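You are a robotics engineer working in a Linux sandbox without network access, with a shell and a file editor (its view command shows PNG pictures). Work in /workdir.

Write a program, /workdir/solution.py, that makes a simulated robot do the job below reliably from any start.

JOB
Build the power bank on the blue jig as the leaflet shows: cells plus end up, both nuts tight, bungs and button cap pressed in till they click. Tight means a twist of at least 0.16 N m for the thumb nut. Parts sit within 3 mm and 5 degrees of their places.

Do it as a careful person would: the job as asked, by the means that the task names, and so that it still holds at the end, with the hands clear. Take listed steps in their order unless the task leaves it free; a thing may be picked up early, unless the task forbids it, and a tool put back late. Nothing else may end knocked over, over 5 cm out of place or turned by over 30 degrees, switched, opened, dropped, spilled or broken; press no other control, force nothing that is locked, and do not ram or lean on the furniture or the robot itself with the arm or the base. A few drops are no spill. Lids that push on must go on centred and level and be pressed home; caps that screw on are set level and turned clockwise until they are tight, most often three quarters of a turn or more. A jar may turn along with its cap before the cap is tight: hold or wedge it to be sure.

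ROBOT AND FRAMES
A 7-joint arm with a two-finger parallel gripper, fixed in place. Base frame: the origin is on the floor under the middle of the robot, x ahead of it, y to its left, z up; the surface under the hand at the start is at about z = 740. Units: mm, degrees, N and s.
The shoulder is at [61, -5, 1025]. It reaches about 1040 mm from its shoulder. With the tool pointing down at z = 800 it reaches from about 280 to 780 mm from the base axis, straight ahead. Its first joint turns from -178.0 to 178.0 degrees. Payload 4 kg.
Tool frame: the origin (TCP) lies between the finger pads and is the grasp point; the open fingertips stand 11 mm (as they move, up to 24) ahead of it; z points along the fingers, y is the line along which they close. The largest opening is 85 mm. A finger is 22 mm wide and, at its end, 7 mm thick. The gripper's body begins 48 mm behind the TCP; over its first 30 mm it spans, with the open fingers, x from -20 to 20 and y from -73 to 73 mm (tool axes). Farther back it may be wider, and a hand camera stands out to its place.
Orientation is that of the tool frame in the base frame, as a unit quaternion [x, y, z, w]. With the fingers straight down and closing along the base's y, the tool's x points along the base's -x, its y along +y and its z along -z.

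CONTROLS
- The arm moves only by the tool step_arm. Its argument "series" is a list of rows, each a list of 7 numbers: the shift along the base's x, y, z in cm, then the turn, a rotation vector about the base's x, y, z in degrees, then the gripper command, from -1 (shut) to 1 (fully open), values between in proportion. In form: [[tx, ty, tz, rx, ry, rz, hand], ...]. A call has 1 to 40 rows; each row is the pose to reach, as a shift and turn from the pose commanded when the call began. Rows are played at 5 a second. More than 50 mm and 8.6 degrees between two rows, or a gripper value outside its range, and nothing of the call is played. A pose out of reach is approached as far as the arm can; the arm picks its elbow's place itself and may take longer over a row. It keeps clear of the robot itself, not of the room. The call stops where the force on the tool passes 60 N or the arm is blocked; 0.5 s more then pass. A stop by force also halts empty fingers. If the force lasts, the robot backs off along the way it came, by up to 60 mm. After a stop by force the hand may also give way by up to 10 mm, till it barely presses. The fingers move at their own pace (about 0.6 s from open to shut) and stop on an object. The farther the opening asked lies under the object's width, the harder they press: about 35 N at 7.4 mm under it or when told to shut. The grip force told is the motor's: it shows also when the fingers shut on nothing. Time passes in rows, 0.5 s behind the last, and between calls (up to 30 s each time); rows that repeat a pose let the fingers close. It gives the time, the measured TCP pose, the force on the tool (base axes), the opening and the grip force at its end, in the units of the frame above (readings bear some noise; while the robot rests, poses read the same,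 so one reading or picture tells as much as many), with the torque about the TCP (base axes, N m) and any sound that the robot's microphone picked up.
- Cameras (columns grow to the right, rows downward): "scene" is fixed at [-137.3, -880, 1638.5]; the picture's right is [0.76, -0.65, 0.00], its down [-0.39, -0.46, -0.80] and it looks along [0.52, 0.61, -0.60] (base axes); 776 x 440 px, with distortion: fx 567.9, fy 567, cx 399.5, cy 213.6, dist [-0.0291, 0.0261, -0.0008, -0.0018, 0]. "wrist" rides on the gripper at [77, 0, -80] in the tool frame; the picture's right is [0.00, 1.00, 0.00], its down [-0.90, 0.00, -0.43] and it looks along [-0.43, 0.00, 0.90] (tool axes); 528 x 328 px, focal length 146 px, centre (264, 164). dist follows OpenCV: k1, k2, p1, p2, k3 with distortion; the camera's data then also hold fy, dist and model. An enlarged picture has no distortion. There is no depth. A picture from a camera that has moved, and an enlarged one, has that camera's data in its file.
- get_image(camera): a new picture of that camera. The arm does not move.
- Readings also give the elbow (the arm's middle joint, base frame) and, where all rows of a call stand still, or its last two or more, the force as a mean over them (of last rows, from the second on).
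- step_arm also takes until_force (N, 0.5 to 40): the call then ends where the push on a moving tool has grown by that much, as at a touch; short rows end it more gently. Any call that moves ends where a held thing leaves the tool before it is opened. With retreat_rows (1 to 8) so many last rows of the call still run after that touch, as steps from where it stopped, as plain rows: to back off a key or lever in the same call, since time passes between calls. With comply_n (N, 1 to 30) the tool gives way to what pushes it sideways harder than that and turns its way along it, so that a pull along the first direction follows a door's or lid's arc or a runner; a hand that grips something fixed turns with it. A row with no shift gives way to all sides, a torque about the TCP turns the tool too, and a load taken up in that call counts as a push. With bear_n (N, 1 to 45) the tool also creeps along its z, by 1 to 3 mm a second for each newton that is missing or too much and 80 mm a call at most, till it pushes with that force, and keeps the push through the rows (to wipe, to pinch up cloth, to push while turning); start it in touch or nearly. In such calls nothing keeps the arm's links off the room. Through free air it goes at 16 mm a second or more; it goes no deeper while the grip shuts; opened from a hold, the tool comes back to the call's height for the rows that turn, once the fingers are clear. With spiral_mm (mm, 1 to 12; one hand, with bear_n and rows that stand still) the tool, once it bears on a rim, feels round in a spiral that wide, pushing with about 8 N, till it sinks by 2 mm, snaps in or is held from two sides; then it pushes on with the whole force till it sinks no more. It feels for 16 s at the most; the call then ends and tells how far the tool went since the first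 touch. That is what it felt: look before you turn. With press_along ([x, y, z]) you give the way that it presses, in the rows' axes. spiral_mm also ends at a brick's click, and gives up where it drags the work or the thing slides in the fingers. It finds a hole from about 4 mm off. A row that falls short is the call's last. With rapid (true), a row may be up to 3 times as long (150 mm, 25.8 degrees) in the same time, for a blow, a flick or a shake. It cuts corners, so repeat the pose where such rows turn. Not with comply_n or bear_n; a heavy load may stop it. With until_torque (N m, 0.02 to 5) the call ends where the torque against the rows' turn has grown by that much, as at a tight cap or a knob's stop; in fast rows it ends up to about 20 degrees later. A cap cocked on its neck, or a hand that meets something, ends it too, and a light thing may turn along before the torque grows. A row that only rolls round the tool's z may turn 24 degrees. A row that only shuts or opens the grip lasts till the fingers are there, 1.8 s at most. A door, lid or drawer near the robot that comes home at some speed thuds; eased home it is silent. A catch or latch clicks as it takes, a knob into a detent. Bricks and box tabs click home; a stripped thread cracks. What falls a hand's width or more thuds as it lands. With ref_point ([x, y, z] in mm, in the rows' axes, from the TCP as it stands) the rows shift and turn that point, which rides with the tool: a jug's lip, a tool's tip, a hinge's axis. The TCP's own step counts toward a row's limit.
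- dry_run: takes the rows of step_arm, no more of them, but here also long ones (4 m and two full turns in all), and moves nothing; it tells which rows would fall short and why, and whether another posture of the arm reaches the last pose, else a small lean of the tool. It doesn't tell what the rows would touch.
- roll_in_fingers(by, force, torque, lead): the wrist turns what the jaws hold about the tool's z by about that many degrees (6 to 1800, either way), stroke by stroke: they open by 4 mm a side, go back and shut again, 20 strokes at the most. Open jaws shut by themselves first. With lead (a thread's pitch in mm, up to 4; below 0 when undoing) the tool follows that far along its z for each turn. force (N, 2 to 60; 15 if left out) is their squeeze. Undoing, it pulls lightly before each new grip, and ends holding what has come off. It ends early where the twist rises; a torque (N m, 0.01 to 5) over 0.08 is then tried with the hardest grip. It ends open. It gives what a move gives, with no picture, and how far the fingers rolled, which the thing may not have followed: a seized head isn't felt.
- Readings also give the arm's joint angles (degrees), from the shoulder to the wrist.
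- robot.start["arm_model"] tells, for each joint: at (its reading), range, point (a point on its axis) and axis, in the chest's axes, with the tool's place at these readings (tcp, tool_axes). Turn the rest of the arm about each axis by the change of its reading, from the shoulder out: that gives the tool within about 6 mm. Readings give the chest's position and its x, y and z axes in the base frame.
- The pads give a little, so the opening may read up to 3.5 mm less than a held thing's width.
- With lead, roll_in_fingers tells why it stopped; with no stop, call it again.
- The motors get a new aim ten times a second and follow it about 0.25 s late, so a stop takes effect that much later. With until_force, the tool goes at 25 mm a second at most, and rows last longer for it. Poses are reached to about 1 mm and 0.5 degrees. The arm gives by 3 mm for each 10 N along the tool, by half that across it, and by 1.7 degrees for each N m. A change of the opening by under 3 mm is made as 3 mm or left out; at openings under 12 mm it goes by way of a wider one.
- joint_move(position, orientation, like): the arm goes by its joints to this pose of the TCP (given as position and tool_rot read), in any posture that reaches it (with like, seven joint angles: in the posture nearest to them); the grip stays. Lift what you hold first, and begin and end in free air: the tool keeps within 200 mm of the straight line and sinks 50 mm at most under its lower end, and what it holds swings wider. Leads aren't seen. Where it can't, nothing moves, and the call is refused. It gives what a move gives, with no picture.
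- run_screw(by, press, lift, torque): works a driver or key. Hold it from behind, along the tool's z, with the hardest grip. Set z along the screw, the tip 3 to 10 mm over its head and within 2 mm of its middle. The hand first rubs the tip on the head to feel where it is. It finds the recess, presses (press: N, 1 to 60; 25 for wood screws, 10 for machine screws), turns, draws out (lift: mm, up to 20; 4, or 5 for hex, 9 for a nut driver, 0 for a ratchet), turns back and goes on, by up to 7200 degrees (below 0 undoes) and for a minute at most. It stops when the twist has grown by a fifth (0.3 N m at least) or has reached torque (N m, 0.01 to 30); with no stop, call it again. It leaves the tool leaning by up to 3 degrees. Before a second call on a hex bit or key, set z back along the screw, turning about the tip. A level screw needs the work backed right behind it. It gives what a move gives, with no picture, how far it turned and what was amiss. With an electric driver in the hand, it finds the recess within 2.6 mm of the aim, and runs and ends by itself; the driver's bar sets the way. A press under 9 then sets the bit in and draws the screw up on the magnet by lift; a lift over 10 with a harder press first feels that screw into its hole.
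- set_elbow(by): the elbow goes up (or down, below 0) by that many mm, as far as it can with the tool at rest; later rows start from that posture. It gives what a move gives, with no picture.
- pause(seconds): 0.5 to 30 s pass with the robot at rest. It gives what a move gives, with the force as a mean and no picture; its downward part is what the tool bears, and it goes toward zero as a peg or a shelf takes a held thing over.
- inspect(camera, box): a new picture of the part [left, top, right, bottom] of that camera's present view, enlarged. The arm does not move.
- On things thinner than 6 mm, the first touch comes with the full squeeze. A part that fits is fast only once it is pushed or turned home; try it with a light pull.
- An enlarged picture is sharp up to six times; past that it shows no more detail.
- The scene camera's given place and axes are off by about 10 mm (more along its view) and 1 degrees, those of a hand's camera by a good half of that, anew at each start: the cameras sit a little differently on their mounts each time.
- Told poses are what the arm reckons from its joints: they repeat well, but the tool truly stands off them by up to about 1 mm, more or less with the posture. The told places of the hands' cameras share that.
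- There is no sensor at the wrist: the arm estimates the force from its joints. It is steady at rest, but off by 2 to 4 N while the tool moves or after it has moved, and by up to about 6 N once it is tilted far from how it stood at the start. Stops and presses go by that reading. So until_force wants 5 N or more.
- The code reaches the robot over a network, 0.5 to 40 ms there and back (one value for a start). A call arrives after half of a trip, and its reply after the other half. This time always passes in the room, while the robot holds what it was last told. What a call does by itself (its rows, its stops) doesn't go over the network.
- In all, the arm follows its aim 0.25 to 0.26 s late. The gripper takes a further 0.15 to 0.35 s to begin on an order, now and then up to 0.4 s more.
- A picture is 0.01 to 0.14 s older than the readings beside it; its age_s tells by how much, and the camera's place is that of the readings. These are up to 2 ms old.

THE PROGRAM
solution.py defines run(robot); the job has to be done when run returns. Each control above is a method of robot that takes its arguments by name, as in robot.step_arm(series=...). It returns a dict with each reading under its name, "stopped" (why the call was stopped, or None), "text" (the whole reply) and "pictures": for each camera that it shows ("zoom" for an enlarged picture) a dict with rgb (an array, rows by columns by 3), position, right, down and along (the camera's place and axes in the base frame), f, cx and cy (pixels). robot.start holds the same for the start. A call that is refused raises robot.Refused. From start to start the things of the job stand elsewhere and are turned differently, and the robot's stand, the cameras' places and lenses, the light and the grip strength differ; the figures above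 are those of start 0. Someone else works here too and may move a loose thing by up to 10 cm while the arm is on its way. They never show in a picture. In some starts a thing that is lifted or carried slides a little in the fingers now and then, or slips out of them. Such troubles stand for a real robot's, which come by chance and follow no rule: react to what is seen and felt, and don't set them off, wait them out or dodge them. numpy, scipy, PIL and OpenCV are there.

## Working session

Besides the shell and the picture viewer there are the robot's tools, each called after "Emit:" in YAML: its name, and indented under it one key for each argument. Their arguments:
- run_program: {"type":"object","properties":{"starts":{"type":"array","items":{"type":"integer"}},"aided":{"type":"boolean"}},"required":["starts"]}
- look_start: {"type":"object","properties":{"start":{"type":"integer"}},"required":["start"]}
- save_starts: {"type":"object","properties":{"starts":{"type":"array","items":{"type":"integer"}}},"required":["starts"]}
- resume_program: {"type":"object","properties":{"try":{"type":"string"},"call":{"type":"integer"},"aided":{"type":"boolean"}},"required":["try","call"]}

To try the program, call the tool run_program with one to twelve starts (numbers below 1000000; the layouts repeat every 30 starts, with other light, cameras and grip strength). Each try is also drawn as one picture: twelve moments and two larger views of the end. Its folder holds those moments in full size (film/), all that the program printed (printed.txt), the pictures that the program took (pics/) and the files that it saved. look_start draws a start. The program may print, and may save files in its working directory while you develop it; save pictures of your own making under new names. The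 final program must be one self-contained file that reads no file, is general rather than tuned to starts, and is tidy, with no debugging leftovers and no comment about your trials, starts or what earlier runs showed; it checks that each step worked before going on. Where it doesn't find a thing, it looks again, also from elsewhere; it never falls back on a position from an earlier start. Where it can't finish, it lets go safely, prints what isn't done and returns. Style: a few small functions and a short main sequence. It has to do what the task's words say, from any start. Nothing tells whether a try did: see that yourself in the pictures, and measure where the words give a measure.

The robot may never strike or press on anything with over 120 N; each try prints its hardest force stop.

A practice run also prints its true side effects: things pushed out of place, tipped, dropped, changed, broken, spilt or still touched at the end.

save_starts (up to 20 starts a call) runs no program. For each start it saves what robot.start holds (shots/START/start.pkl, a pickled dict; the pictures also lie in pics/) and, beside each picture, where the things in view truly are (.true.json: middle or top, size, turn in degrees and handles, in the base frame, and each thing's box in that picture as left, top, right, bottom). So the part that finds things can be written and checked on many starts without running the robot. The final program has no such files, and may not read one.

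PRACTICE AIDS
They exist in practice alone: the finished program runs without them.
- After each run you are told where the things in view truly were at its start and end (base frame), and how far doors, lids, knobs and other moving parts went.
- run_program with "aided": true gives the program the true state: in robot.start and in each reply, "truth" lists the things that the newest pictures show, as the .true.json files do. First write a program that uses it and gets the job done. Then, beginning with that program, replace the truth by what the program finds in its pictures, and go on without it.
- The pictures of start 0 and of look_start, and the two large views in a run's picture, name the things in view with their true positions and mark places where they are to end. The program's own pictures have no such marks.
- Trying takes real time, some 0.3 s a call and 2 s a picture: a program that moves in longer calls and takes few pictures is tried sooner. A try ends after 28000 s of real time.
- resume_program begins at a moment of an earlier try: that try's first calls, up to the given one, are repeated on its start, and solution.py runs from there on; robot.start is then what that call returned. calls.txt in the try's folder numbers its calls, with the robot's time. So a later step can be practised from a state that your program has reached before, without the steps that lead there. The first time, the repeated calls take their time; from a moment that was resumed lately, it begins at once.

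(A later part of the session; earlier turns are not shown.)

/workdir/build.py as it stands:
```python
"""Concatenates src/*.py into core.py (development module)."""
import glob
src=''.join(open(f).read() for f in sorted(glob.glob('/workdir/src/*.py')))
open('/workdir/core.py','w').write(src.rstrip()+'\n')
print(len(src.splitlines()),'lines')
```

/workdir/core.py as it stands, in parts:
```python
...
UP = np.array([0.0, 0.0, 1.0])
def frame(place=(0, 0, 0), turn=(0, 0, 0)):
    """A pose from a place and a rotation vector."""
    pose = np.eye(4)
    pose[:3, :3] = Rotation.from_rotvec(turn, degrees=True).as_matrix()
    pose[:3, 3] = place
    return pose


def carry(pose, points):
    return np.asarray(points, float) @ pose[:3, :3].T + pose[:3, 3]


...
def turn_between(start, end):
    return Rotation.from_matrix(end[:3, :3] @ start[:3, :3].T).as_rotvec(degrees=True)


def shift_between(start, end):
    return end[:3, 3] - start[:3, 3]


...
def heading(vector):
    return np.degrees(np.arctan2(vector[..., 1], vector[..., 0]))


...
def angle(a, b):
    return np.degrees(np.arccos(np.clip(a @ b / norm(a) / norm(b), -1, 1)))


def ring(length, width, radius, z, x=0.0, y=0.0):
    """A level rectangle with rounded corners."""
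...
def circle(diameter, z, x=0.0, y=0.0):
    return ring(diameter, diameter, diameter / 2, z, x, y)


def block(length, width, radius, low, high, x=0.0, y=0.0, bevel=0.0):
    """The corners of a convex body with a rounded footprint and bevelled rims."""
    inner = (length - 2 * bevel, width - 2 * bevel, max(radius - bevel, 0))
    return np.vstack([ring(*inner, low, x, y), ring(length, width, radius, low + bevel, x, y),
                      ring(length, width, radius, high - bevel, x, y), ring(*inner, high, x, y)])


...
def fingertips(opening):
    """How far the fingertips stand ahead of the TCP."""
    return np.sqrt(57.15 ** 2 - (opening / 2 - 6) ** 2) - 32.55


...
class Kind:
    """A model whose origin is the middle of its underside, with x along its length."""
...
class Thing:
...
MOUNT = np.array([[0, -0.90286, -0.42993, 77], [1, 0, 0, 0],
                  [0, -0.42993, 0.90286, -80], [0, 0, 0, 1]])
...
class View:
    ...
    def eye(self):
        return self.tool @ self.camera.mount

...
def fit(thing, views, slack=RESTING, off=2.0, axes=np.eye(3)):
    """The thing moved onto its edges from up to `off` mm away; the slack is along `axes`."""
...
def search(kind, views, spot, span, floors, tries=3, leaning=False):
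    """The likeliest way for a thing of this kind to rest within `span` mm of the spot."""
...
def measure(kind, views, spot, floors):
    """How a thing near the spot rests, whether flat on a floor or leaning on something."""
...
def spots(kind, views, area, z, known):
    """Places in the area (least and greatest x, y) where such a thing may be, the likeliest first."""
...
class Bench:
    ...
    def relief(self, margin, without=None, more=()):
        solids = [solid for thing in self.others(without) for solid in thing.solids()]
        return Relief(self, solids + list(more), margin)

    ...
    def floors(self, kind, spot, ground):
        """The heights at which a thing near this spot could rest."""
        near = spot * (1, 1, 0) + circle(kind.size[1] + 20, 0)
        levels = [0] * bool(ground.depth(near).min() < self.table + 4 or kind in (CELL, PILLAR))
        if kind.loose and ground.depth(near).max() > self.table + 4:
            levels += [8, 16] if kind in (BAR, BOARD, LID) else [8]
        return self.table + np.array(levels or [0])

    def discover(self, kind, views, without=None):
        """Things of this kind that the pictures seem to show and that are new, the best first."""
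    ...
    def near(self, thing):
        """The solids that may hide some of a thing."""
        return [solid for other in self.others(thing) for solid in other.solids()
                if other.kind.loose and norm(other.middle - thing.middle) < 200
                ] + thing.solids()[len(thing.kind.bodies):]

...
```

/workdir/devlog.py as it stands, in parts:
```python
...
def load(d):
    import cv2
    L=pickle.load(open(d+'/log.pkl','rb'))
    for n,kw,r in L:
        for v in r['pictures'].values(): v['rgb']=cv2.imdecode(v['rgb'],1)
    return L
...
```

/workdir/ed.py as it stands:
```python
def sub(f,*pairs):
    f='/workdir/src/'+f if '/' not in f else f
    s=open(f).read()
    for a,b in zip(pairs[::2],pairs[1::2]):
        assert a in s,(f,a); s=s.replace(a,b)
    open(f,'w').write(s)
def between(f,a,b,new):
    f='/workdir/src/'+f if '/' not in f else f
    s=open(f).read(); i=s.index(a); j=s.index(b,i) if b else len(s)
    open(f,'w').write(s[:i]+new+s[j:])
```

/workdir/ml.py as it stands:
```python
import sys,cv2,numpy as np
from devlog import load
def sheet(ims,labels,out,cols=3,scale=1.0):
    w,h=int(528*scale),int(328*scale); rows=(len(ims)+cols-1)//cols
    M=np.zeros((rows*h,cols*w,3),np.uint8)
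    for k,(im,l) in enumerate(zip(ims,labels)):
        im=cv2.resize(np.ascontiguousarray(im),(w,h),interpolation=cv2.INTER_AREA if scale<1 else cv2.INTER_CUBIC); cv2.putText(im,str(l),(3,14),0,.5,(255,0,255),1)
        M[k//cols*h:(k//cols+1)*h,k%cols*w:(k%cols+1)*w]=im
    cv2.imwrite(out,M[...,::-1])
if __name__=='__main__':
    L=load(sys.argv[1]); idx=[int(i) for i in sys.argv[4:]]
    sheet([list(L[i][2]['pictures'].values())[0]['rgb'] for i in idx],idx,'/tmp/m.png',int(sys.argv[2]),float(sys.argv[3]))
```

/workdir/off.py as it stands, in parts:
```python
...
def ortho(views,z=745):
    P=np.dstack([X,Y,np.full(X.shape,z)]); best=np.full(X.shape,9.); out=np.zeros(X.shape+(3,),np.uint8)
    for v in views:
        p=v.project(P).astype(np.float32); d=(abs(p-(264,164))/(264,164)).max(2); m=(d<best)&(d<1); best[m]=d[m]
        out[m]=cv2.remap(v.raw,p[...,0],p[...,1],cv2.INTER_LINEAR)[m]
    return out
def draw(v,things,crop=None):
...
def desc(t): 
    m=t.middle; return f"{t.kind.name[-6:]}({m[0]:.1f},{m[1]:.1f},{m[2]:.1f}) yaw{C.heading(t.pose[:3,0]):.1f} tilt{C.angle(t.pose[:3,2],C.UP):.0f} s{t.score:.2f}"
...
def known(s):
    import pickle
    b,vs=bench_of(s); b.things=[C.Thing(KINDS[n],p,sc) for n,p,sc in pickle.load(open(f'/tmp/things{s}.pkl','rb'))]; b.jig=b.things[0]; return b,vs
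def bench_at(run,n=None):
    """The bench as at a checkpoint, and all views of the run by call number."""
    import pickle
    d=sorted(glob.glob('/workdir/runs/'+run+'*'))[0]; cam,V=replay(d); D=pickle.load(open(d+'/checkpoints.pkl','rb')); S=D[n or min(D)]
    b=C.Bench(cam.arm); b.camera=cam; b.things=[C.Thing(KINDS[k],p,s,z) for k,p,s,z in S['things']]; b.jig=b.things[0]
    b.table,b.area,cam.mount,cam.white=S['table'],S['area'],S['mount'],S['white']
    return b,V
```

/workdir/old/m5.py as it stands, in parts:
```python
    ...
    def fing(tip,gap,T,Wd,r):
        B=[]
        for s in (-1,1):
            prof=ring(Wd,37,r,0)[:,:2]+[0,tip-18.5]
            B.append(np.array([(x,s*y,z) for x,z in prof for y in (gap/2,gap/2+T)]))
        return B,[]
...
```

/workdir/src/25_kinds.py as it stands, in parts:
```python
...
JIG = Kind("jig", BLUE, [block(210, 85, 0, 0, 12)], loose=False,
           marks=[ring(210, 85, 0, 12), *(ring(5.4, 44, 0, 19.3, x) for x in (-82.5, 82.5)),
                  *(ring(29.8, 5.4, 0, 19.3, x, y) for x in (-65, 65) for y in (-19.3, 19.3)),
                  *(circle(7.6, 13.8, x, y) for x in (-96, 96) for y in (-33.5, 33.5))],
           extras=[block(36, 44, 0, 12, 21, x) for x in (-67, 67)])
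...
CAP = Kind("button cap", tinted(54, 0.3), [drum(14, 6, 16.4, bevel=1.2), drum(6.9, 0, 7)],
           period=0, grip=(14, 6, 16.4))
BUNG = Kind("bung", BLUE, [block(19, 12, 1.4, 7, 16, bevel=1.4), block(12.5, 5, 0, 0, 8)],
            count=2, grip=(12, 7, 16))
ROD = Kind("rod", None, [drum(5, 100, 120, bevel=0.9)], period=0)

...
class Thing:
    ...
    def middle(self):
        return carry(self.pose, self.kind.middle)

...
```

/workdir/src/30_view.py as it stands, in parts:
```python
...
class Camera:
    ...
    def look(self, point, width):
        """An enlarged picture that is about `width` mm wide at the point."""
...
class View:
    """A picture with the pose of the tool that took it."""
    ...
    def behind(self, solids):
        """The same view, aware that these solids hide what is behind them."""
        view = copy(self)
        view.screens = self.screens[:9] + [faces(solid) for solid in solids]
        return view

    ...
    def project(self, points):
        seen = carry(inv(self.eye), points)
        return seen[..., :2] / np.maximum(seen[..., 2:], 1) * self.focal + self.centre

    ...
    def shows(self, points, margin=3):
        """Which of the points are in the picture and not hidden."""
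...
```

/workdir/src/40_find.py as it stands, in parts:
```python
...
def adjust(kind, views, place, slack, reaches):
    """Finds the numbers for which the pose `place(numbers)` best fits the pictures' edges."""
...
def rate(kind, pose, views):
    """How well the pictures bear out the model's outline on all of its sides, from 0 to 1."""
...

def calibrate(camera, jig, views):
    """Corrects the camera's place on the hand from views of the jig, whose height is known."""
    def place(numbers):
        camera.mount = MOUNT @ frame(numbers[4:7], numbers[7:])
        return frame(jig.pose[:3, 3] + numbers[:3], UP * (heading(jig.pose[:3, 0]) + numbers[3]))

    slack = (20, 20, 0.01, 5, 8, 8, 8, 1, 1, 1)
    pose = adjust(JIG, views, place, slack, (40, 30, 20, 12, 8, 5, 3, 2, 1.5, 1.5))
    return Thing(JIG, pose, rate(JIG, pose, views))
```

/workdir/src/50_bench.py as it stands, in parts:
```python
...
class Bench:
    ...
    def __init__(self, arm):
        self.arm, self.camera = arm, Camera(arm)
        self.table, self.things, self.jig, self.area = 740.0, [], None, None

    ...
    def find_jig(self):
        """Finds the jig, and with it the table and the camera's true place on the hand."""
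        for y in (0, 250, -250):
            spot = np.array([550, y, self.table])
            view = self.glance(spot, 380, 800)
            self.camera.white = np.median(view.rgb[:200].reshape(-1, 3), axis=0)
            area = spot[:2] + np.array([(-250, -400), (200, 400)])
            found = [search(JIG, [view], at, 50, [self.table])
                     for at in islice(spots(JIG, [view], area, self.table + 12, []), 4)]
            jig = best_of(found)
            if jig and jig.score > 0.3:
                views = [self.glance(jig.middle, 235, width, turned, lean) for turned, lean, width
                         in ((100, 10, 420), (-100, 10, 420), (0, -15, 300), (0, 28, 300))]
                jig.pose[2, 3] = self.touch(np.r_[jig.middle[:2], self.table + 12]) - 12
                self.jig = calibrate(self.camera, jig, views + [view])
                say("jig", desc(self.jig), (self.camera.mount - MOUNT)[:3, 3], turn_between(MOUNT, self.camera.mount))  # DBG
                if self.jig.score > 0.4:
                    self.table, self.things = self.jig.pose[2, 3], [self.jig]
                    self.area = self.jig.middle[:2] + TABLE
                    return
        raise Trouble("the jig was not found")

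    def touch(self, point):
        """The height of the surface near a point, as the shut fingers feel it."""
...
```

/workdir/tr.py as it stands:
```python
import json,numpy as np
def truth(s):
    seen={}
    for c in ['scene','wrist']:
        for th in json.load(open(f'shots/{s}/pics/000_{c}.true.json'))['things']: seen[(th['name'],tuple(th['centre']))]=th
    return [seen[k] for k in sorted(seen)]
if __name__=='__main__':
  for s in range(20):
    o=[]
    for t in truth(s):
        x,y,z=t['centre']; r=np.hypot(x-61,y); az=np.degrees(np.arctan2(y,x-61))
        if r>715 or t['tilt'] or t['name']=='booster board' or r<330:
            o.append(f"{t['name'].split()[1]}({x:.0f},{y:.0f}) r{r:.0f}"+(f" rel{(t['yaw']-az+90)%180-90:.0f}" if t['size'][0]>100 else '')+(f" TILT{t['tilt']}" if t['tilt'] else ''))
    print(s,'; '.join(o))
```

View /tmp/m.png

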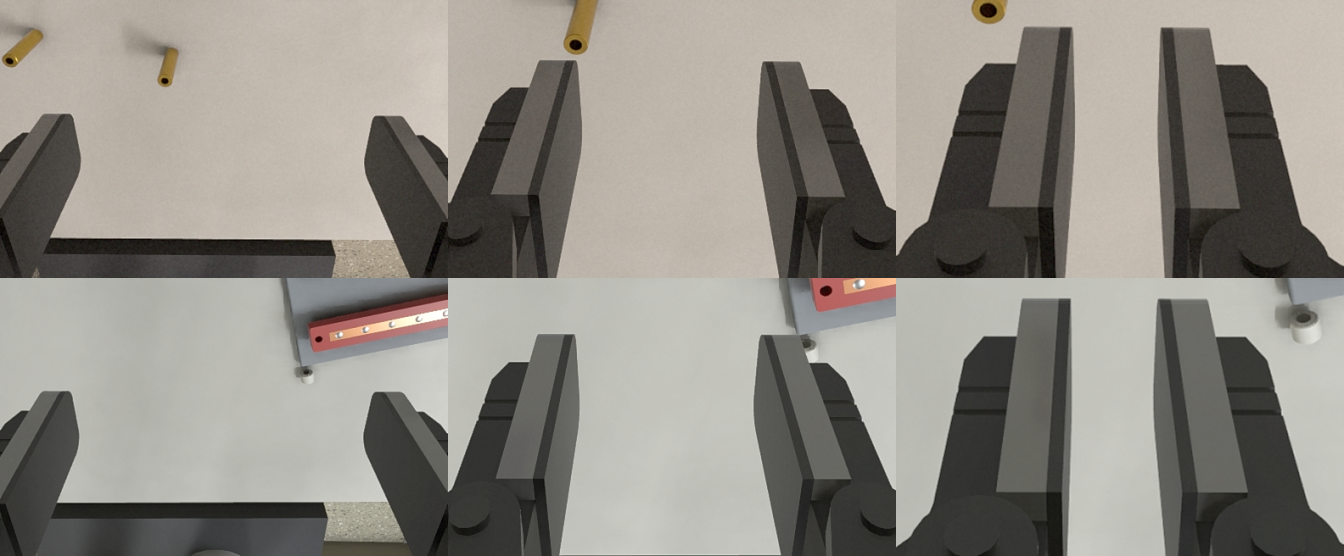

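```bash
cd /workdir; cat > t_fing2.py <<'E'
import sys,pickle,types; sys.path.insert(0,'/workdir')
from off import *
from scipy.optimize import minimize
np.set_printoptions(precision=2,suppress=True,linewidth=150)
D=pickle.load(open('/tmp/fing.pkl','rb'))
def mk(mount,raw,f,c):
    v=C.View.__new__(C.View); v.camera=types.SimpleNamespace(mount=mount,white=np.ones(3)); v.tones={}; v.focal,v.centre=f,c
    v.rgb=cv2.GaussianBlur(raw.astype(np.float32),(0,0),0.8); v.tool=np.eye(4); v.screens=[]; v.raw=raw; return v
def kind(op,r,t,w=22,L=37.5,dz=0):
    tip=C.fingertips(op)+dz
    return C.Kind('f',None,[C.carry(C.frame((0,y*(op+t)/2,tip-L/2),(90,0,0)),C.block(w,L,r,-t/2,t/2)) for y in (-1,1)])
VV={s:[mk(m,*p[:3]) for p in P] for s,(m,P) in D.items()}
def go(r,t,w,L,ks=(0,2),show=False):
    out=[]
    for s in D:
        row=[]
        for k in ks:
            K=kind((85,60,35,12,85)[k],r,t,w,L); th=C.fit(C.Thing(K,np.eye(4)),[VV[s][k]],(5,5,5,.01,.01,.01),3); th=C.fit(th,[VV[s][k]],(5,5,5,.01,.01,.01),0.5)
            row.append(np.r_[th.pose[:3,3],th.score])
        out.append(row)
        if show: print(s,*row)
    return np.array(out)
if __name__=='__main__':
    res=minimize(lambda p:-go(*p)[...,3].mean(),[4,6.6,22,37.5],method='Nelder-Mead',options=dict(maxfev=70,initial_simplex=np.array([4,6.6,22,37.5])+np.r_[np.zeros((1,4)),np.diag([1,.4,.6,.8])]))
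    print(res.x,res.fun); o=go(*res.x,ks=(0,1,2,3),show=True); print(o.mean(0)); print(o.std(0))
E
time python t_fing2.py 2>&1 | grep -v "^\[0\]"
```

```text
[ 4.47  6.52 21.87 38.66] -0.7615852159296168
3 [-0.53 -0.47 -0.94  0.82] [-0.36 -0.51 -1.11  0.74] [-0.05 -0.53 -1.51  0.7 ] [ 0.56 -0.55 -2.43  0.71]
6 [ 1.1  -1.23 -2.16  0.83] [ 1.23 -1.17 -2.23  0.72] [ 1.51 -1.13 -2.66  0.7 ] [ 2.1  -1.12 -3.56  0.73]
7 [ 0.4  -0.77 -1.06  0.82] [ 0.5  -0.7  -0.95  0.71] [ 0.62 -0.67 -1.18  0.69] [ 1.01 -0.64 -1.84  0.71]
8 [ 0.93 -0.2  -1.81  0.82] [ 1.04 -0.14 -2.02  0.69] [ 1.29 -0.09 -2.47  0.67] [ 1.98 -0.   -3.67  0.68]
9 [ 0.09  0.13 -1.67  0.81] [ 0.26  0.15 -1.94  0.7 ] [ 0.57  0.14 -2.32  0.69] [ 1.29  0.16 -3.3   0.69]
11 [ 0.35 -0.11 -1.39  0.82] [ 0.39 -0.1  -1.46  0.72] [ 0.46 -0.08 -1.58  0.69] [ 0.56 -0.07 -1.72  0.7 ]
13 [-0.11  0.51 -1.22  0.83] [ 0.04  0.49 -1.36  0.77] [ 0.38  0.5  -1.77  0.72] [ 1.09  0.58 -2.81  0.71]
14 [ 1.13 -0.37 -2.01  0.81] [ 1.27 -0.35 -2.23  0.7 ] [ 1.54 -0.31 -2.72  0.68] [ 2.26 -0.24 -3.8   0.69]
16 [ 0.9  -0.14 -2.16  0.85] [ 1.01 -0.09 -2.24  0.73] [ 1.23 -0.06 -2.7   0.71] [ 1.78 -0.02 -3.54  0.71]
18 [ 1.19  0.63 -2.15  0.86] [ 1.29  0.62 -2.38  0.74] [ 1.56  0.63 -2.87  0.7 ] [ 2.38  0.79 -4.13  0.7 ]
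[[ 0.54 -0.2  -1.66  0.83]
 [ 0.67 -0.18 -1.79  0.72]
 [ 0.91 -0.16 -2.18  0.7 ]
 [ 1.5  -0.11 -3.08  0.7 ]]
[[0.56 0.53 0.45 0.02]
 [0.55 0.51 0.5  0.02]
 [0.55 0.5  0.58 0.01]
 [0.65 0.54 0.8  0.01]]
real	0m31.323s
user	0m30.731s
sys	0m0.140s
```

```bash
cd /workdir; ls shots | tr '\n' ' '; ls shots/3 shots/3/pics; python -c "
import json,glob
d=json.load(open(glob.glob('shots/3/pics/*scene*true.json')[0])); print(type(d)); print(json.dumps(d)[:600])"; sed -n 1,40p t_disc.py
```

```text
0 1 10 11 12 13 14 15 16 17 18 19 2 3 4 5 6 7 8 9 shots/3:
pics
start.pkl

shots/3/pics:
000_scene.json
000_scene.png
000_scene.true.json
000_wrist.json
000_wrist.png
000_wrist.true.json
<class 'dict'>
{"time_s": 0.0, "things": [{"name": "cell cradle", "centre": [667.0, 333.0, 800.0], "size": [158.0, 32.0, 120.0], "yaw": -91.0, "tilt": 0, "foot_top_z": [740.0, 860.0], "box": [384, 73, 425, 129]}, {"name": "round cell", "centre": [316.0, 323.0, 772.0], "size": [18.0, 18.0, 65.0], "yaw": 70.0, "tilt": 0, "foot_top_z": [740.0, 805.0], "box": [263, 133, 277, 159]}, {"name": "round cell", "centre": [469.0, 432.0, 772.0], "size": [18.0, 18.0, 65.0], "yaw": -148.0, "tilt": 0, "foot_top_z": [740.0, 805.0], "box": [309, 88, 319, 114]}, {"name": "round cell", "centre": [412.0, 244.0, 772.0], "size": [
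from off import *
from tr import truth
import time,sys,pickle
from numpy.linalg import norm
NAMES={'cradle':'cell cradle','cell':'round cell','pillar':'brass pillar','contact bar':'contact bar','spacer':'nylon spacer','board':'booster board','sleeve':'case sleeve','lid':'port lid','thumb nut':'thumb nut'}
def one(s):
    cv2.setNumThreads(1)
    t0=time.time(); b,vs=bench_of(s); known=b.things; o=f'{s}:'; T=truth(s)
    for k in (C.LEAFLET,C.TRAY,C.RACK,C.SLEEVE,C.BAR,C.BOARD,C.CRADLE,C.LID,C.CELL,C.PILLAR,C.BUNG,C.CAP,C.NUT,C.SPACER):
        f=b.discover(k,vs); known+=f[:k.count]
        o+=f" {k.name.split()[-1][:4]} {f[min(k.count,len(f))-1].score*100 if f else 0:.0f}/{f[k.count].score*100 if len(f)>k.count else 0:.0f}"
        if len(f)<k.count: o+='MISSING'
        for t in T:
            if t['name']==NAMES.get(k.name):
                d=min([norm((g.middle-t['centre'])[:2]) for g in f[:k.count]]+[999])
                if d>3: o+=f'[ERR{d:.0f}]'
        if k.count==1 and k is not C.CAP or k in (C.CELL,C.PILLAR):
            for g in f[:k.count]:
                if g.pose[2,2]<.99: o+='[TILT]'
    ims=[]; pickle.dump([(t.kind.name,t.pose,t.score) for t in known],open(f'/tmp/things{s}.pkl','wb'))
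    for t in known[-7:]:
        v=min(vs,key=lambda v:np.abs((v.project(t.middle)-(264,164))/(264,164)).max())
        im=cv2.resize(v.raw,None,fx=3,fy=3,interpolation=cv2.INTER_CUBIC)
        P=C.carry(t.pose,v.outline(t.kind,t.pose,40)[0])
        for p in v.project(P)*3+1: cv2.circle(im,tuple((p*16).astype(int)),8,(255,0,255),-1,cv2.LINE_AA,4)
        ims.append(cv2.getRectSubPix(im,(120,120),tuple(map(float,v.project(t.middle)*3))))
    return o+f' {time.time()-t0:.0f}s',np.hstack(ims)
if __name__=='__main__':
    from multiprocessing import Pool
    S=[int(a) for a in sys.argv[1:]] or [s for s in range(20) if s not in (1,15,18,19)]
    R=Pool(2).map(one,S,1)
    for o,_ in R: print(o)
    I=[r[1] for r in R]; I+=[I[0]*0]*(len(I)%2)
    cv2.imwrite('/tmp/m.png',np.vstack([np.hstack([a,np.zeros((120,10,3),np.uint8),b]) for a,b in zip(I[::2],I[1::2])])[...,::-1])
```

```bash
cd /workdir; python - <<'E'
import sys; sys.path.insert(0,'/workdir')
from ed import *
between('40_find.py','def calibrate(',None,'''def calibrate(camera, jig, views, play):
    """Corrects the camera's place on the hand from views of the jig, whose height is known.
    The camera may turn about the TCP, and shift by about `play` mm."""
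    def place(numbers):
        camera.mount = frame(numbers[4:7], numbers[7:]) @ mount
        return frame(jig.pose[:3, 3] + numbers[:3], UP * (heading(jig.pose[:3, 0]) + numbers[3]))

    mount, slack = camera.mount, (20, 20, 0.01, 5, play, play, play, 1, 1, 1)
    pose = adjust(JIG, views, place, slack, np.geomspace(4 + 4.5 * play, 1.5, 10))
    return Thing(JIG, pose, rate(JIG, pose, views))


def align(camera, view):
    """Shifts the camera's place on the hand so that it sees the open fingers where they are."""
    fingers, view.screens = Thing(FINGERS, view.tool), []
    for off in (3, 0.5):
        fingers = fit(fingers, [view], (5, 5, 5, 0.01, 0.01, 0.01), off)
    camera.mount = inv(fingers.pose) @ view.eye
    return fingers


''')
sub('25_kinds.py','ROD = Kind(','''FINGERS = Kind("fingers", None, [carry(frame((0, y, -8.8), (90, 0, 0)), block(21.9, 38.6, 4.5, -3.25, 3.25))
                                 for y in (-46.1, 46.1)])
ROD = Kind(''')
between('50_bench.py','                jig.pose[2, 3] = self.touch','                    self.table, self.things','''                close = self.camera.look(self.arm.pose[:3, 3], 130)
                jig.pose[2, 3] = self.touch(np.r_[jig.middle[:2], self.table + 12]) - 12
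                jig = calibrate(self.camera, jig, views + [view], 8)
                fingers = align(self.camera, close)
                self.jig = calibrate(self.camera, jig, views + [view], 0.01)
                say("jig", desc(self.jig), fingers.score, shift_between(close.tool, fingers.pose), (self.camera.mount - MOUNT)[:3, 3], turn_between(MOUNT, self.camera.mount))  # DBG
                if min(self.jig.score, fingers.score) > 0.4:
''')
E
python build.py
cat > ds.py <<'E'
"""The dataset of run 020 with the new calibration."""
import sys,pickle,json; sys.path.insert(0,'/workdir')
from off import *
from numpy.linalg import norm
np.set_printoptions(precision=2,suppress=True,linewidth=170)
S=(3,6,7,8,9,11,13,14,16,18)
def get(s,new=True):
    b,V=bench_at(f'020_start{s}'); idx=pickle.load(open(f'runs/020_start{s}/idx.pkl','rb'))
    old=b.camera.mount; n=sorted(V); sc=b.jig.score
    if new:
        cam=b.camera; cam.mount=C.MOUNT; vs=[V[k] for k in n[:5]]; v=V[idx['fingers'][0][0]]
        say=C.show; C.show=lambda *a:None
        jig=C.calibrate(cam,b.jig,vs,8); f=C.align(cam,v); jig=C.calibrate(cam,jig,vs,.01); b.things[0]=b.jig=jig
        b.info=(sc,jig.score,f.score,C.shift_between(v.tool,f.pose),jig.middle)
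    return b,V,idx
def truth(s):
    return json.load(open(f'shots/{s}/pics/000_scene.true.json'))['things']
if __name__=='__main__':
    ims=[]
    for s in S:
        b,V,idx=get(s); print(s,*[np.round(x,2) for x in b.info])
        if s in (3,7,13,16):
            for k,t in enumerate(b.things):
                if t.kind in (C.CAP,) or t.kind is C.BUNG and b.things[k+1].kind is C.CAP or t.kind is C.SPACER and k==len(b.things)-1:
                    for n in idx[k]: ims.append(cv2.getRectSubPix(V[n].raw,(190,190),tuple(map(float,V[n].project(t.middle)))))
    sheet(ims,['']*len(ims),'/tmp/m.png',9,0.8)
E
rm -f /tmp/m.png; python ds.py
```

```text
1269 lines
3 0.69 0.69 0.83 [-0.96  0.49 -0.71] [546.77 104.86 746.32]
6 0.75 0.74 0.8 [0.62 1.23 0.3 ] [545.74 105.55 745.52]
7 0.72 0.7 0.77 [-0.18  0.68 -0.85] [545.93 104.48 744.92]
8 0.72 0.72 0.81 [0.29 0.22 0.03] [545.91 205.03 745.52]
9 0.68 0.69 0.8 [-0.57 -0.17 -0.06] [545.85 104.5  745.62]
11 0.7 0.7 0.8 [-0.42  0.08 -0.46] [546.13 204.89 745.42]
13 0.72 0.73 0.82 [-0.63 -0.39 -0.43] [546.18 154.49 745.52]
14 0.64 0.65 0.81 [0.32 0.24 0.15] [546.46 105.03 745.82]
16 0.7 0.7 0.83 [0.19 0.12 0.4 ] [545.67 104.19 745.62]
18 0.72 0.72 0.86 [ 0.54 -0.52  0.39] [546.23 -95.19 745.51]
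```

View /tmp/m.png

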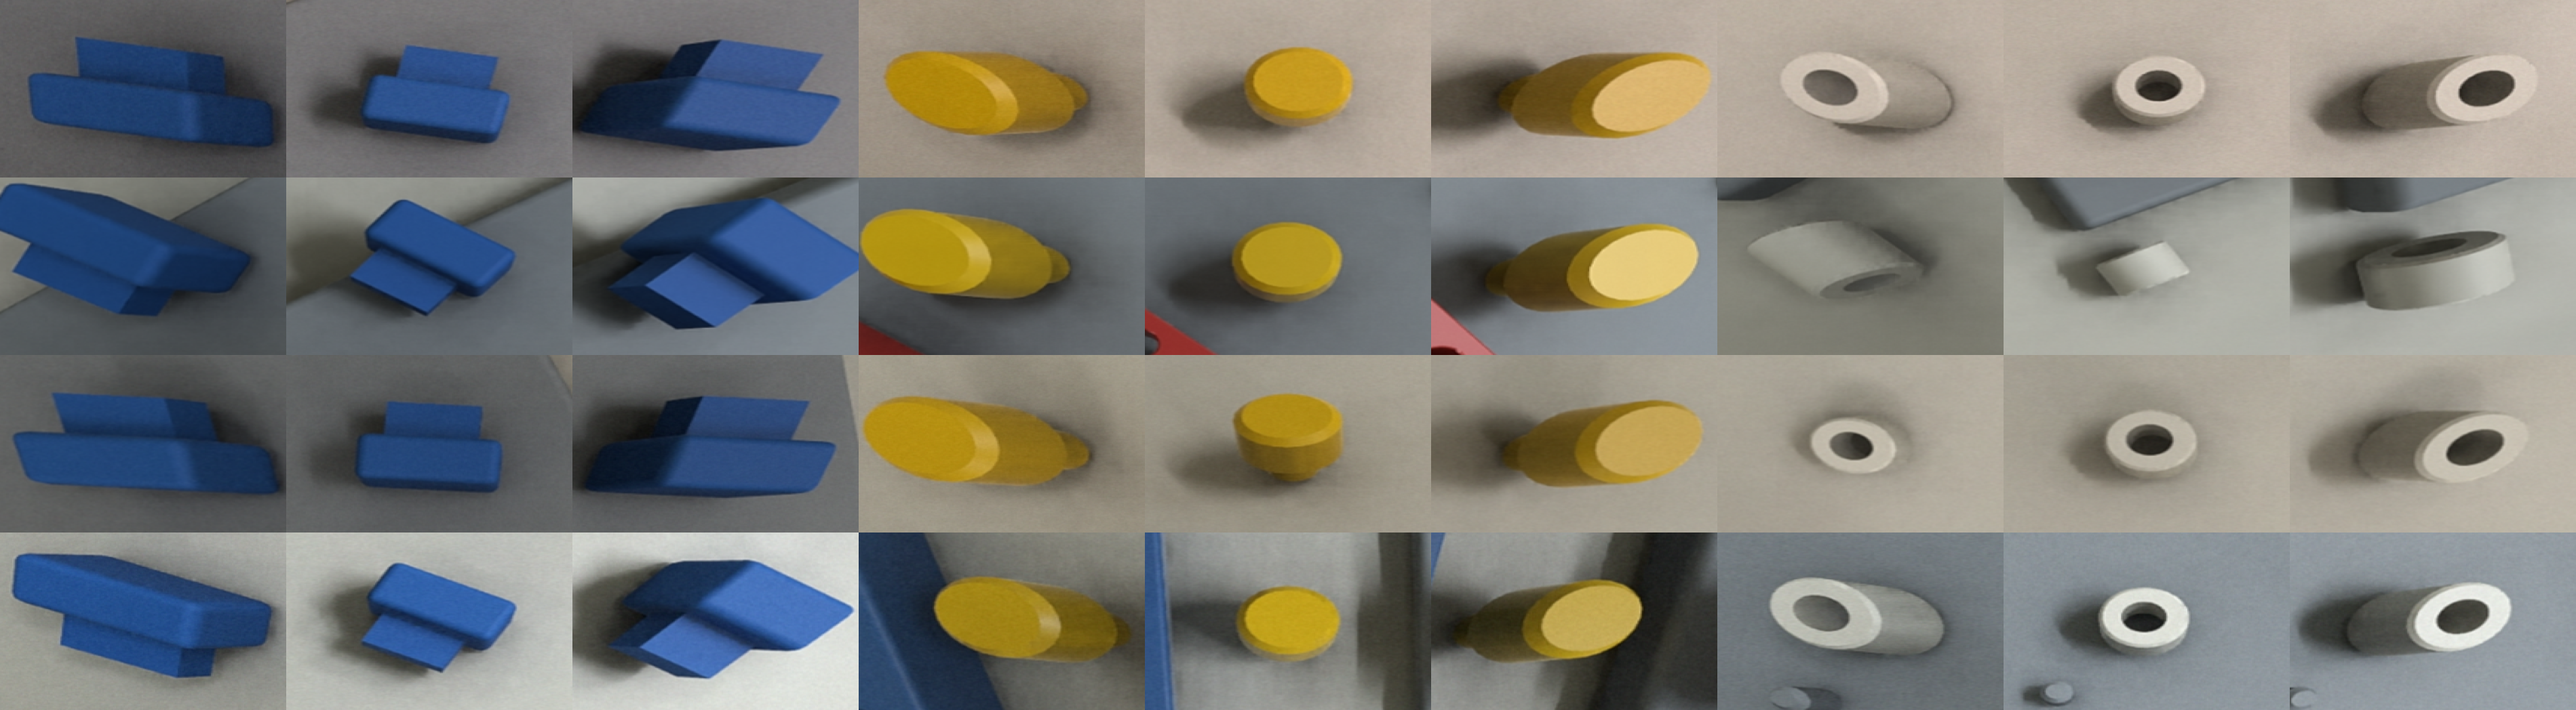

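```bash
cd /workdir; python - <<'E'
import sys; sys.path.insert(0,'/workdir')
from ed import *
sub('25_kinds.py','''           period=0, grip=(14, 6, 16.4))''','''           marks=[circle(11.6, 16.4), circle(6.9, 0)[::-1]], period=0, grip=(14, 6, 16.4))''',
'''            count=2, grip=(12, 7, 16))''','''            marks=[ring(12.5, 5, 0, 0)[::-1]], count=2, grip=(12, 7, 16))''')
E
python build.py
cat > t_meas.py <<'E'
from ds import *
import time,collections
C.say=lambda *a:None
def one(s):
    cv2.setNumThreads(1); b,V,idx=get(s); T=truth(s); out=[]
    for k,t in enumerate(b.things):
        if k in idx:
            t0=time.time(); vs=[V[n].behind(b.near(t)) for n in idx[k]]; fl=b.floors(t.kind,t.middle,b.relief(0,t))
            m=C.measure(t.kind,vs,t.middle,fl); dt=time.time()-t0
            alt=[]
            if t.kind.size[0]<30:
                orig=t.kind.rests
                for r in list(orig()):
                    t.kind.rests=lambda leaning=False:[r]
                    a=C.search(t.kind,vs,t.middle,8,fl,2)
                    if abs(a.pose[2,2]-m.pose[2,2])>.5 or abs(a.pose[2,0])-abs(m.pose[2,0])>.5 and t.kind.period: alt.append(a.score)
                del t.kind.rests
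            g=min(T,key=lambda g:norm((g['centre']-m.middle)[:2])); e=(m.middle-g['centre'])[:2]
            low=C.carry(m.pose,t.kind.corners)[:,2].min()-b.table
            out.append((t.kind.name,s,m.score,max(alt+[0]),norm(e) if norm(e)<10 else np.nan,low,C.angle(m.pose[:3,2],C.UP),dt,t.score,k))
    return out
if __name__=='__main__':
    from multiprocessing import Pool
    R=sum(Pool(2).map(one,S,1),[]); pickle.dump(R,open('/tmp/meas.pkl','wb'))
    for name in dict.fromkeys(r[0] for r in R):
        A=np.array([r[1:] for r in R if r[0]==name]); low=(A[:,4]+4)%8-4
        print(f'{name:12s} n{len(A)} score min {A[:,1].min():.2f} med {np.median(A[:,1]):.2f} | margin min {(A[:,1]-A[:,2]).min():.2f} med {np.median(A[:,1]-A[:,2]):.2f} | err max {np.nanmax(np.r_[A[:,3],0]):.1f} low {low.mean():.1f}+-{low.std():.1f} max {abs(low).max():.1f} t{A[:,6].max():.1f}s | tilted',[(int(a[0]),int(a[8]),round(a[5]),round(a[1],2)) for a in A if a[5]>3 and (name!='bung' or abs((a[5]+45)%90-45)>3)])
E
time python t_meas.py
```

```text
1269 lines
sleeve       n10 score min 0.52 med 0.59 | margin min 0.52 med 0.59 | err max 1.6 low 0.6+-0.3 max 0.9 t0.7s | tilted []
contact bar  n10 score min 0.45 med 0.64 | margin min 0.45 med 0.64 | err max 1.2 low 1.3+-0.9 max 3.6 t0.9s | tilted []
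board        n10 score min 0.41 med 0.53 | margin min 0.41 med 0.53 | err max 1.1 low 0.7+-0.3 max 1.3 t0.9s | tilted []
cradle       n10 score min 0.52 med 0.71 | margin min 0.52 med 0.71 | err max 1.6 low 0.9+-0.8 max 2.3 t1.0s | tilted []
lid          n10 score min 0.44 med 0.59 | margin min 0.44 med 0.59 | err max 1.2 low 0.9+-0.2 max 1.4 t1.3s | tilted []
cell         n29 score min 0.36 med 0.54 | margin min 0.00 med 0.05 | err max 2.1 low 0.4+-0.5 max 2.6 t3.7s | tilted [(7, 13, 180, np.float64(0.41))]
pillar       n20 score min 0.13 med 0.58 | margin min 0.03 med 0.45 | err max 1.7 low 1.2+-0.5 max 2.0 t1.6s | tilted [(18, 15, 90, np.float64(0.13))]
bung         n20 score min 0.15 med 0.60 | margin min -0.00 med 0.28 | err max 0.0 low 0.8+-0.9 max 3.0 t5.1s | tilted []
button cap   n10 score min 0.35 med 0.53 | margin min 0.08 med 0.27 | err max 0.0 low 0.8+-0.3 max 1.2 t2.0s | tilted []
thumb nut    n20 score min 0.31 med 0.58 | margin min 0.05 med 0.27 | err max 2.0 low 0.7+-0.6 max 1.6 t2.0s | tilted [(13, 21, 90, np.float64(0.31))]
spacer       n20 score min 0.35 med 0.53 | margin min 0.13 med 0.28 | err max 1.4 low 1.2+-0.4 max 2.3 t1.5s | tilted [(7, 23, 90, np.float64(0.43))]
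real	3m12.525s
user	6m3.121s
sys	0m1.198s
```

```bash
cd /workdir; cat > t_show.py <<'E'
from ds import *
C.say=lambda *a:None
R=pickle.load(open('/tmp/meas.pkl','rb')); ims=[];names=[]
W=[r for r in R if r[2]<float(sys.argv[1]) and r[0] not in('board',)]
for r in W[:8]:
    b,V,idx=get(r[1]); t=b.things[r[-1]]; vs=[V[n].behind(b.near(t)) for n in idx[r[-1]]]
    m=C.measure(t.kind,vs,t.middle,b.floors(t.kind,t.middle,b.relief(0,t))); print(r[1],desc(t),desc(m),round(r[3],2))
    for v in vs: ims.append(draw(v,[m])); names.append(f'{r[1]} {r[0]} {r[2]:.2f}')
sheet(ims,names,'/tmp/m.png',6,0.5)
E
rm -f /tmp/m.png; python t_show.py 0.39
```

```text
7 cell(349.6,264.3,772.1) yaw-11.0 tilt0 s0.52 cell(349.5,263.7,772.8) yaw17.7 tilt1 s0.36 0.33
7 pillar(376.5,325.8,761.7) yaw2.2 tilt0 s0.70 pillar(375.5,325.4,764.0) yaw91.0 tilt0 s0.38 0.12
7 bung(605.2,-281.9,753.2) yaw45.9 tilt90 s0.55 bung(605.9,-281.6,754.0) yaw45.2 tilt90 s0.37 0.26
7 bung(616.1,-205.0,752.8) yaw33.9 tilt90 s0.50 bung(615.5,-205.0,753.0) yaw34.5 tilt90 s0.38 0.29
8 on cap(835.0,-70.9,747.8) yaw4.5 tilt0 s0.43 on cap(834.7,-71.0,748.5) yaw162.9 tilt0 s0.35 0.28
8 spacer(343.8,1.5,744.0) yaw2.6 tilt0 s0.58 spacer(345.9,0.4,746.3) yaw62.8 tilt0 s0.35 0.22
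13 mb nut(406.2,-4.4,749.4) yaw119.2 tilt90 s0.38 mb nut(405.0,-9.4,749.2) yaw15.7 tilt90 s0.31 0.26
18 pillar(888.3,155.8,745.3) yaw1.0 tilt90 s0.26 pillar(891.2,150.9,745.3) yaw-0.1 tilt90 s0.13 0.11
```

View /tmp/m.png

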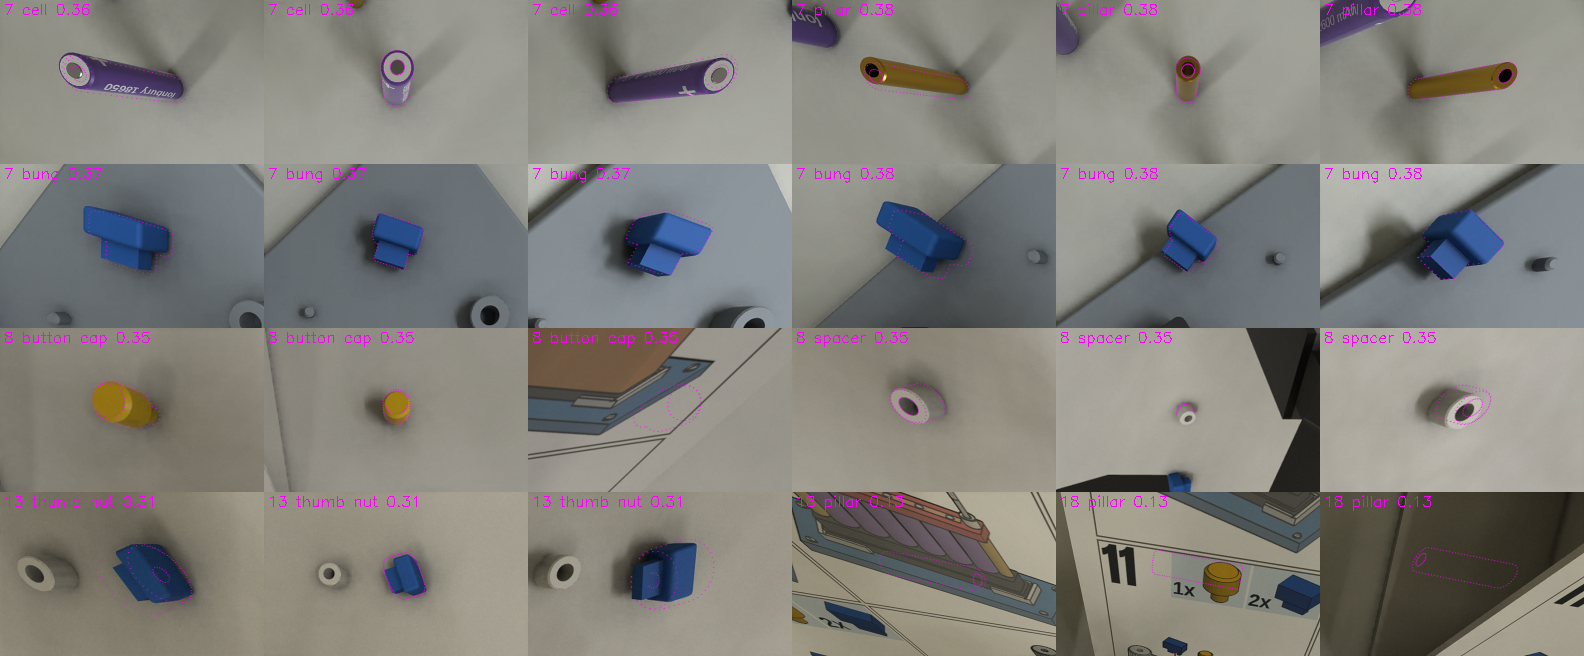

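```bash
cd /workdir; cat > t_res.py <<'E'
from ds import *
C.say=lambda *a:None; C.show=lambda *a:None
# per-view residual of each part against its true place; then what camera error would explain them
def one(s):
    cv2.setNumThreads(1); b,V,idx=get(s); T=truth(s); rows=[]
    for k,t in enumerate(b.things):
        if k in idx and t.kind in (C.CELL,C.PILLAR,C.NUT,C.SPACER) and t.pose[2,2]>.9:
            g=min(T,key=lambda g:norm((g['centre']-t.middle)[:2]))
            if norm((g['centre']-t.middle)[:2])>6: continue
            t=C.Thing(t.kind,C.frame((*g['centre'][:2],g['foot_top_z'][0])))
            for j,n in enumerate(idx[k]):
                v=V[n]; f=C.fit(t,[v],(20,20,.01,.01,.01,.01),5); f=C.fit(f,[v],(20,20,.01,.01,.01,.01),1)
                if f.score>.45: rows.append((j,C.carry(C.inv(v.eye),t.middle),C.carry(C.inv(v.eye),f.middle)))
    P=np.array([r[1] for r in rows]); Q=np.array([r[2] for r in rows]); J=np.array([r[0] for r in rows])
    e=(Q[:,:2]/Q[:,2:]-P[:,:2]/P[:,2:])*P[:,2:]
    from scipy.optimize import least_squares
    def res(p):
        R=C.carry(C.frame(turn=p[:3]),P-(0,0,110))+(0,0,110); return ((Q[:,:2]/Q[:,2:]-(1+p[3])*R[:,:2]/R[:,2:])*P[:,2:]).ravel()
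    r=least_squares(res,np.zeros(4))
    return f'{s} n{len(e)} '+' '.join(f'{e[J==j].mean(0)}' for j in range(3))+f' rms {e.std():.2f} -> {r.fun.std():.2f} rot {r.x[:3]} f {r.x[3]*100:.2f}% | '+' '.join(f'{t.kind.name[-6:]}{t.score:.2f}' for t in b.things if t.score<.42)+' '+str([desc(t) for t in b.things if t.kind is C.LEAFLET])+f' {len(b.things)}'
if __name__=='__main__':
    from multiprocessing import Pool
    for o in Pool(2).map(one,S,1): print(o)
E
python t_res.py
```

```text
3 n24 [-0.24 -0.99] [ 1.17 -0.94] [ 2.25 -0.57] rms 1.27 -> 0.49 rot [0.15 0.2  0.17] f 0.56% | eaflet0.38 ['eaflet(818.9,-62.7,765.5) yaw89.5 tilt0 s0.38'] 24
6 n24 [-1.44 -0.07] [-0.61 -0.08] [-0.47 -0.16] rms 0.63 -> 0.40 rot [-0.08 -0.19 -0.1 ] f 0.33% | eaflet0.36 lid0.42 ['eaflet(818.0,33.9,764.1) yaw91.5 tilt0 s0.36'] 24
7 n24 [-1.06 -0.96] [0.69 0.62] [0.09 1.66] rms 1.06 -> 0.52 rot [-0.47 -0.19  0.35] f 0.68% | eaflet0.35 ['eaflet(835.3,-67.3,764.1) yaw88.8 tilt0 s0.35'] 24
8 n20 [-1.16 -0.54] [0.12 0.39] [-0.12  0.98] rms 0.85 -> 0.45 rot [-0.33 -0.21  0.18] f 0.55% |  ['eaflet(786.7,79.2,763.5) yaw93.4 tilt1 s0.45'] 23
9 n24 [-0.34 -0.42] [0.5  0.26] [0.82 0.54] rms 0.64 -> 0.46 rot [-0.22  0.01  0.16] f 0.47% | eaflet0.37 ['eaflet(848.0,-85.8,765.0) yaw92.0 tilt1 s0.37'] 24
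11 n24 [-1.07 -0.38] [0.07 0.08] [0.6  0.28] rms 0.66 -> 0.39 rot [-0.24 -0.07  0.08] f 0.63% |  ['eaflet(812.7,75.8,763.5) yaw93.6 tilt1 s0.48'] 24
13 n24 [-0.21 -0.37] [0.3  0.03] [0.7 0.3] rms 0.59 -> 0.47 rot [-0.14  0.02  0.13] f 0.36% | eaflet0.39 mb nut0.38 ['eaflet(840.1,29.6,764.7) yaw90.1 tilt0 s0.39'] 24
14 n24 [-0.97 -0.48] [-0.05 -0.39] [ 0.76 -0.31] rms 0.71 -> 0.46 rot [-0.01 -0.03  0.03] f 0.48% | eaflet0.37 ['eaflet(826.9,-70.7,765.1) yaw86.7 tilt0 s0.37'] 24
16 n23 [0.21 0.12] [0.68 0.52] [1.   0.76] rms 0.52 -> 0.44 rot [-0.42  0.1   0.15] f 0.54% | eaflet0.39 ['eaflet(807.5,-67.8,765.0) yaw84.6 tilt0 s0.39'] 24
18 n21 [-0.95 -0.44] [-0.66  0.14] [-0.69  0.79] rms 0.70 -> 0.40 rot [-0.15 -0.23  0.07] f 0.15% | pillar0.26 bung0.34 bung0.31 [] 23
```

```bash
cd /workdir; cat > t2.py <<'E'
from ds import *
C.say=lambda *a:None; C.show=lambda *a:None
b,V,idx=get(18); n=[k for k in sorted(V) if idx['fingers'][-1][0]<k<min(v[0] for k,v in idx.items() if k!='fingers')]
print(n,[desc(t) for t in b.things if t.kind in (C.BUNG,C.PILLAR,C.RACK)])
vs=[V[k] for k in n]; o=ortho(vs); sc=cv2.imread('shots/18/pics/000_scene.png')[...,::-1]
o=cv2.resize(o,None,fx=.62,fy=.62,interpolation=cv2.INTER_AREA); im=np.zeros((o.shape[0],o.shape[1]+560,3),np.uint8); im[:,:o.shape[1]]=o; im[:440,o.shape[1]:]=sc[:,180:740]
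cv2.imwrite('/tmp/m.png',im[...,::-1])
E
rm -f /tmp/m.png; python t2.py
```

```text
[29, 31, 33, 35, 37, 39, 41, 43, 45, 47, 49, 51, 53, 55, 57] ['rack(550.6,148.2,751.1) yaw89.9 tilt0 s0.55', 'pillar(709.4,282.1,763.4) yaw-3.9 tilt0 s0.67', 'pillar(888.3,155.8,745.3) yaw1.0 tilt90 s0.26', 'bung(876.7,-101.1,747.7) yaw93.7 tilt180 s0.34', 'bung(839.6,-174.3,747.7) yaw92.1 tilt0 s0.31']
```

View /tmp/m.png

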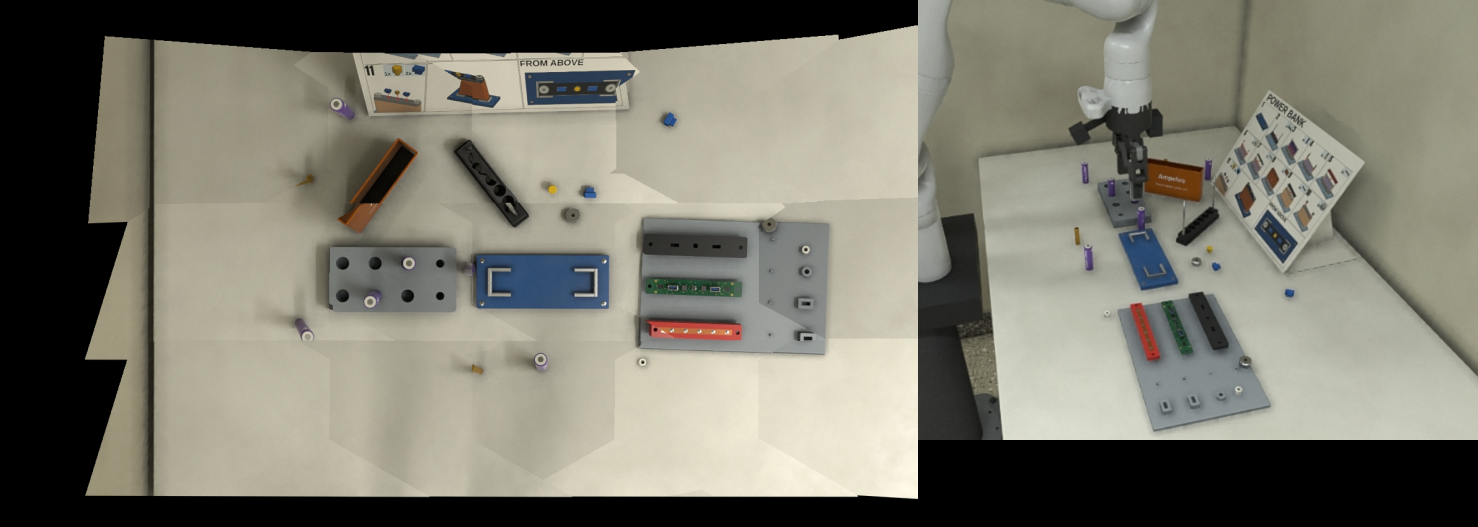

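```bash
cd /workdir; cat >> ds.py <<'E'
def surveyviews(V,idx):
    return [V[k] for k in sorted(V) if idx['fingers'][-1][0]<k<min(v[0] for k,v in idx.items() if k!='fingers')]
E
cat > t2.py <<'E'
from ds import *
from itertools import islice
C.say=lambda *a:None; C.show=lambda *a:None
ims=[]
for s in (18,7,3):
    b,V,idx=get(s); vs=surveyviews(V,idx); b.things=b.things[:1]; K=C.LEAFLET
    for spot in islice(C.spots(K,vs,b.area,b.table+K.middle[2]+3,b.things),3):
        near=[v for v in vs if v.shows(spot[None],-0.2*K.size[0])[0]]
        t=C.search(K,near,spot,8+0.18*max(K.size),[b.table],2); print(s,spot,len(near),desc(t))
    t=b.discover(K,vs)[0]
    v=min(vs,key=lambda v:np.abs((v.project(t.middle)-(264,164))/(264,164)).max()); ims.append(draw(v,[t]))
sheet(ims,['']*3,'/tmp/m.png',3,1)
E
rm -f /tmp/m.png; python t2.py
```

```text
18 [ 849.29 -148.18  781.49] 2 eaflet(853.0,-142.9,763.9) yaw91.3 tilt1 s0.35
18 [843.29 -38.18 781.49] 2 eaflet(842.9,-14.1,764.3) yaw79.7 tilt0 s0.16
18 [ 827.29 -256.18  781.49] 2 eaflet(834.6,-245.1,764.2) yaw68.1 tilt0 s0.12
7 [832.96 -62.75 780.89] 2 eaflet(835.1,-66.9,764.2) yaw89.0 tilt0 s0.34
7 [834.96  47.25 780.89] 2 eaflet(831.9,67.6,763.7) yaw77.4 tilt0 s0.16
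7 [ 834.96 -172.75  780.89] 2 eaflet(833.3,-146.3,763.6) yaw88.1 tilt0 s0.13
3 [817.8  -60.25 782.29] 2 eaflet(818.8,-62.5,765.4) yaw89.4 tilt0 s0.41
3 [819.8   49.75 782.29] 2 eaflet(819.1,17.7,765.1) yaw90.3 tilt0 s0.17
3 [841.8  157.75 782.29] 2 eaflet(829.7,130.2,765.0) yaw74.4 tilt0 s0.15
```

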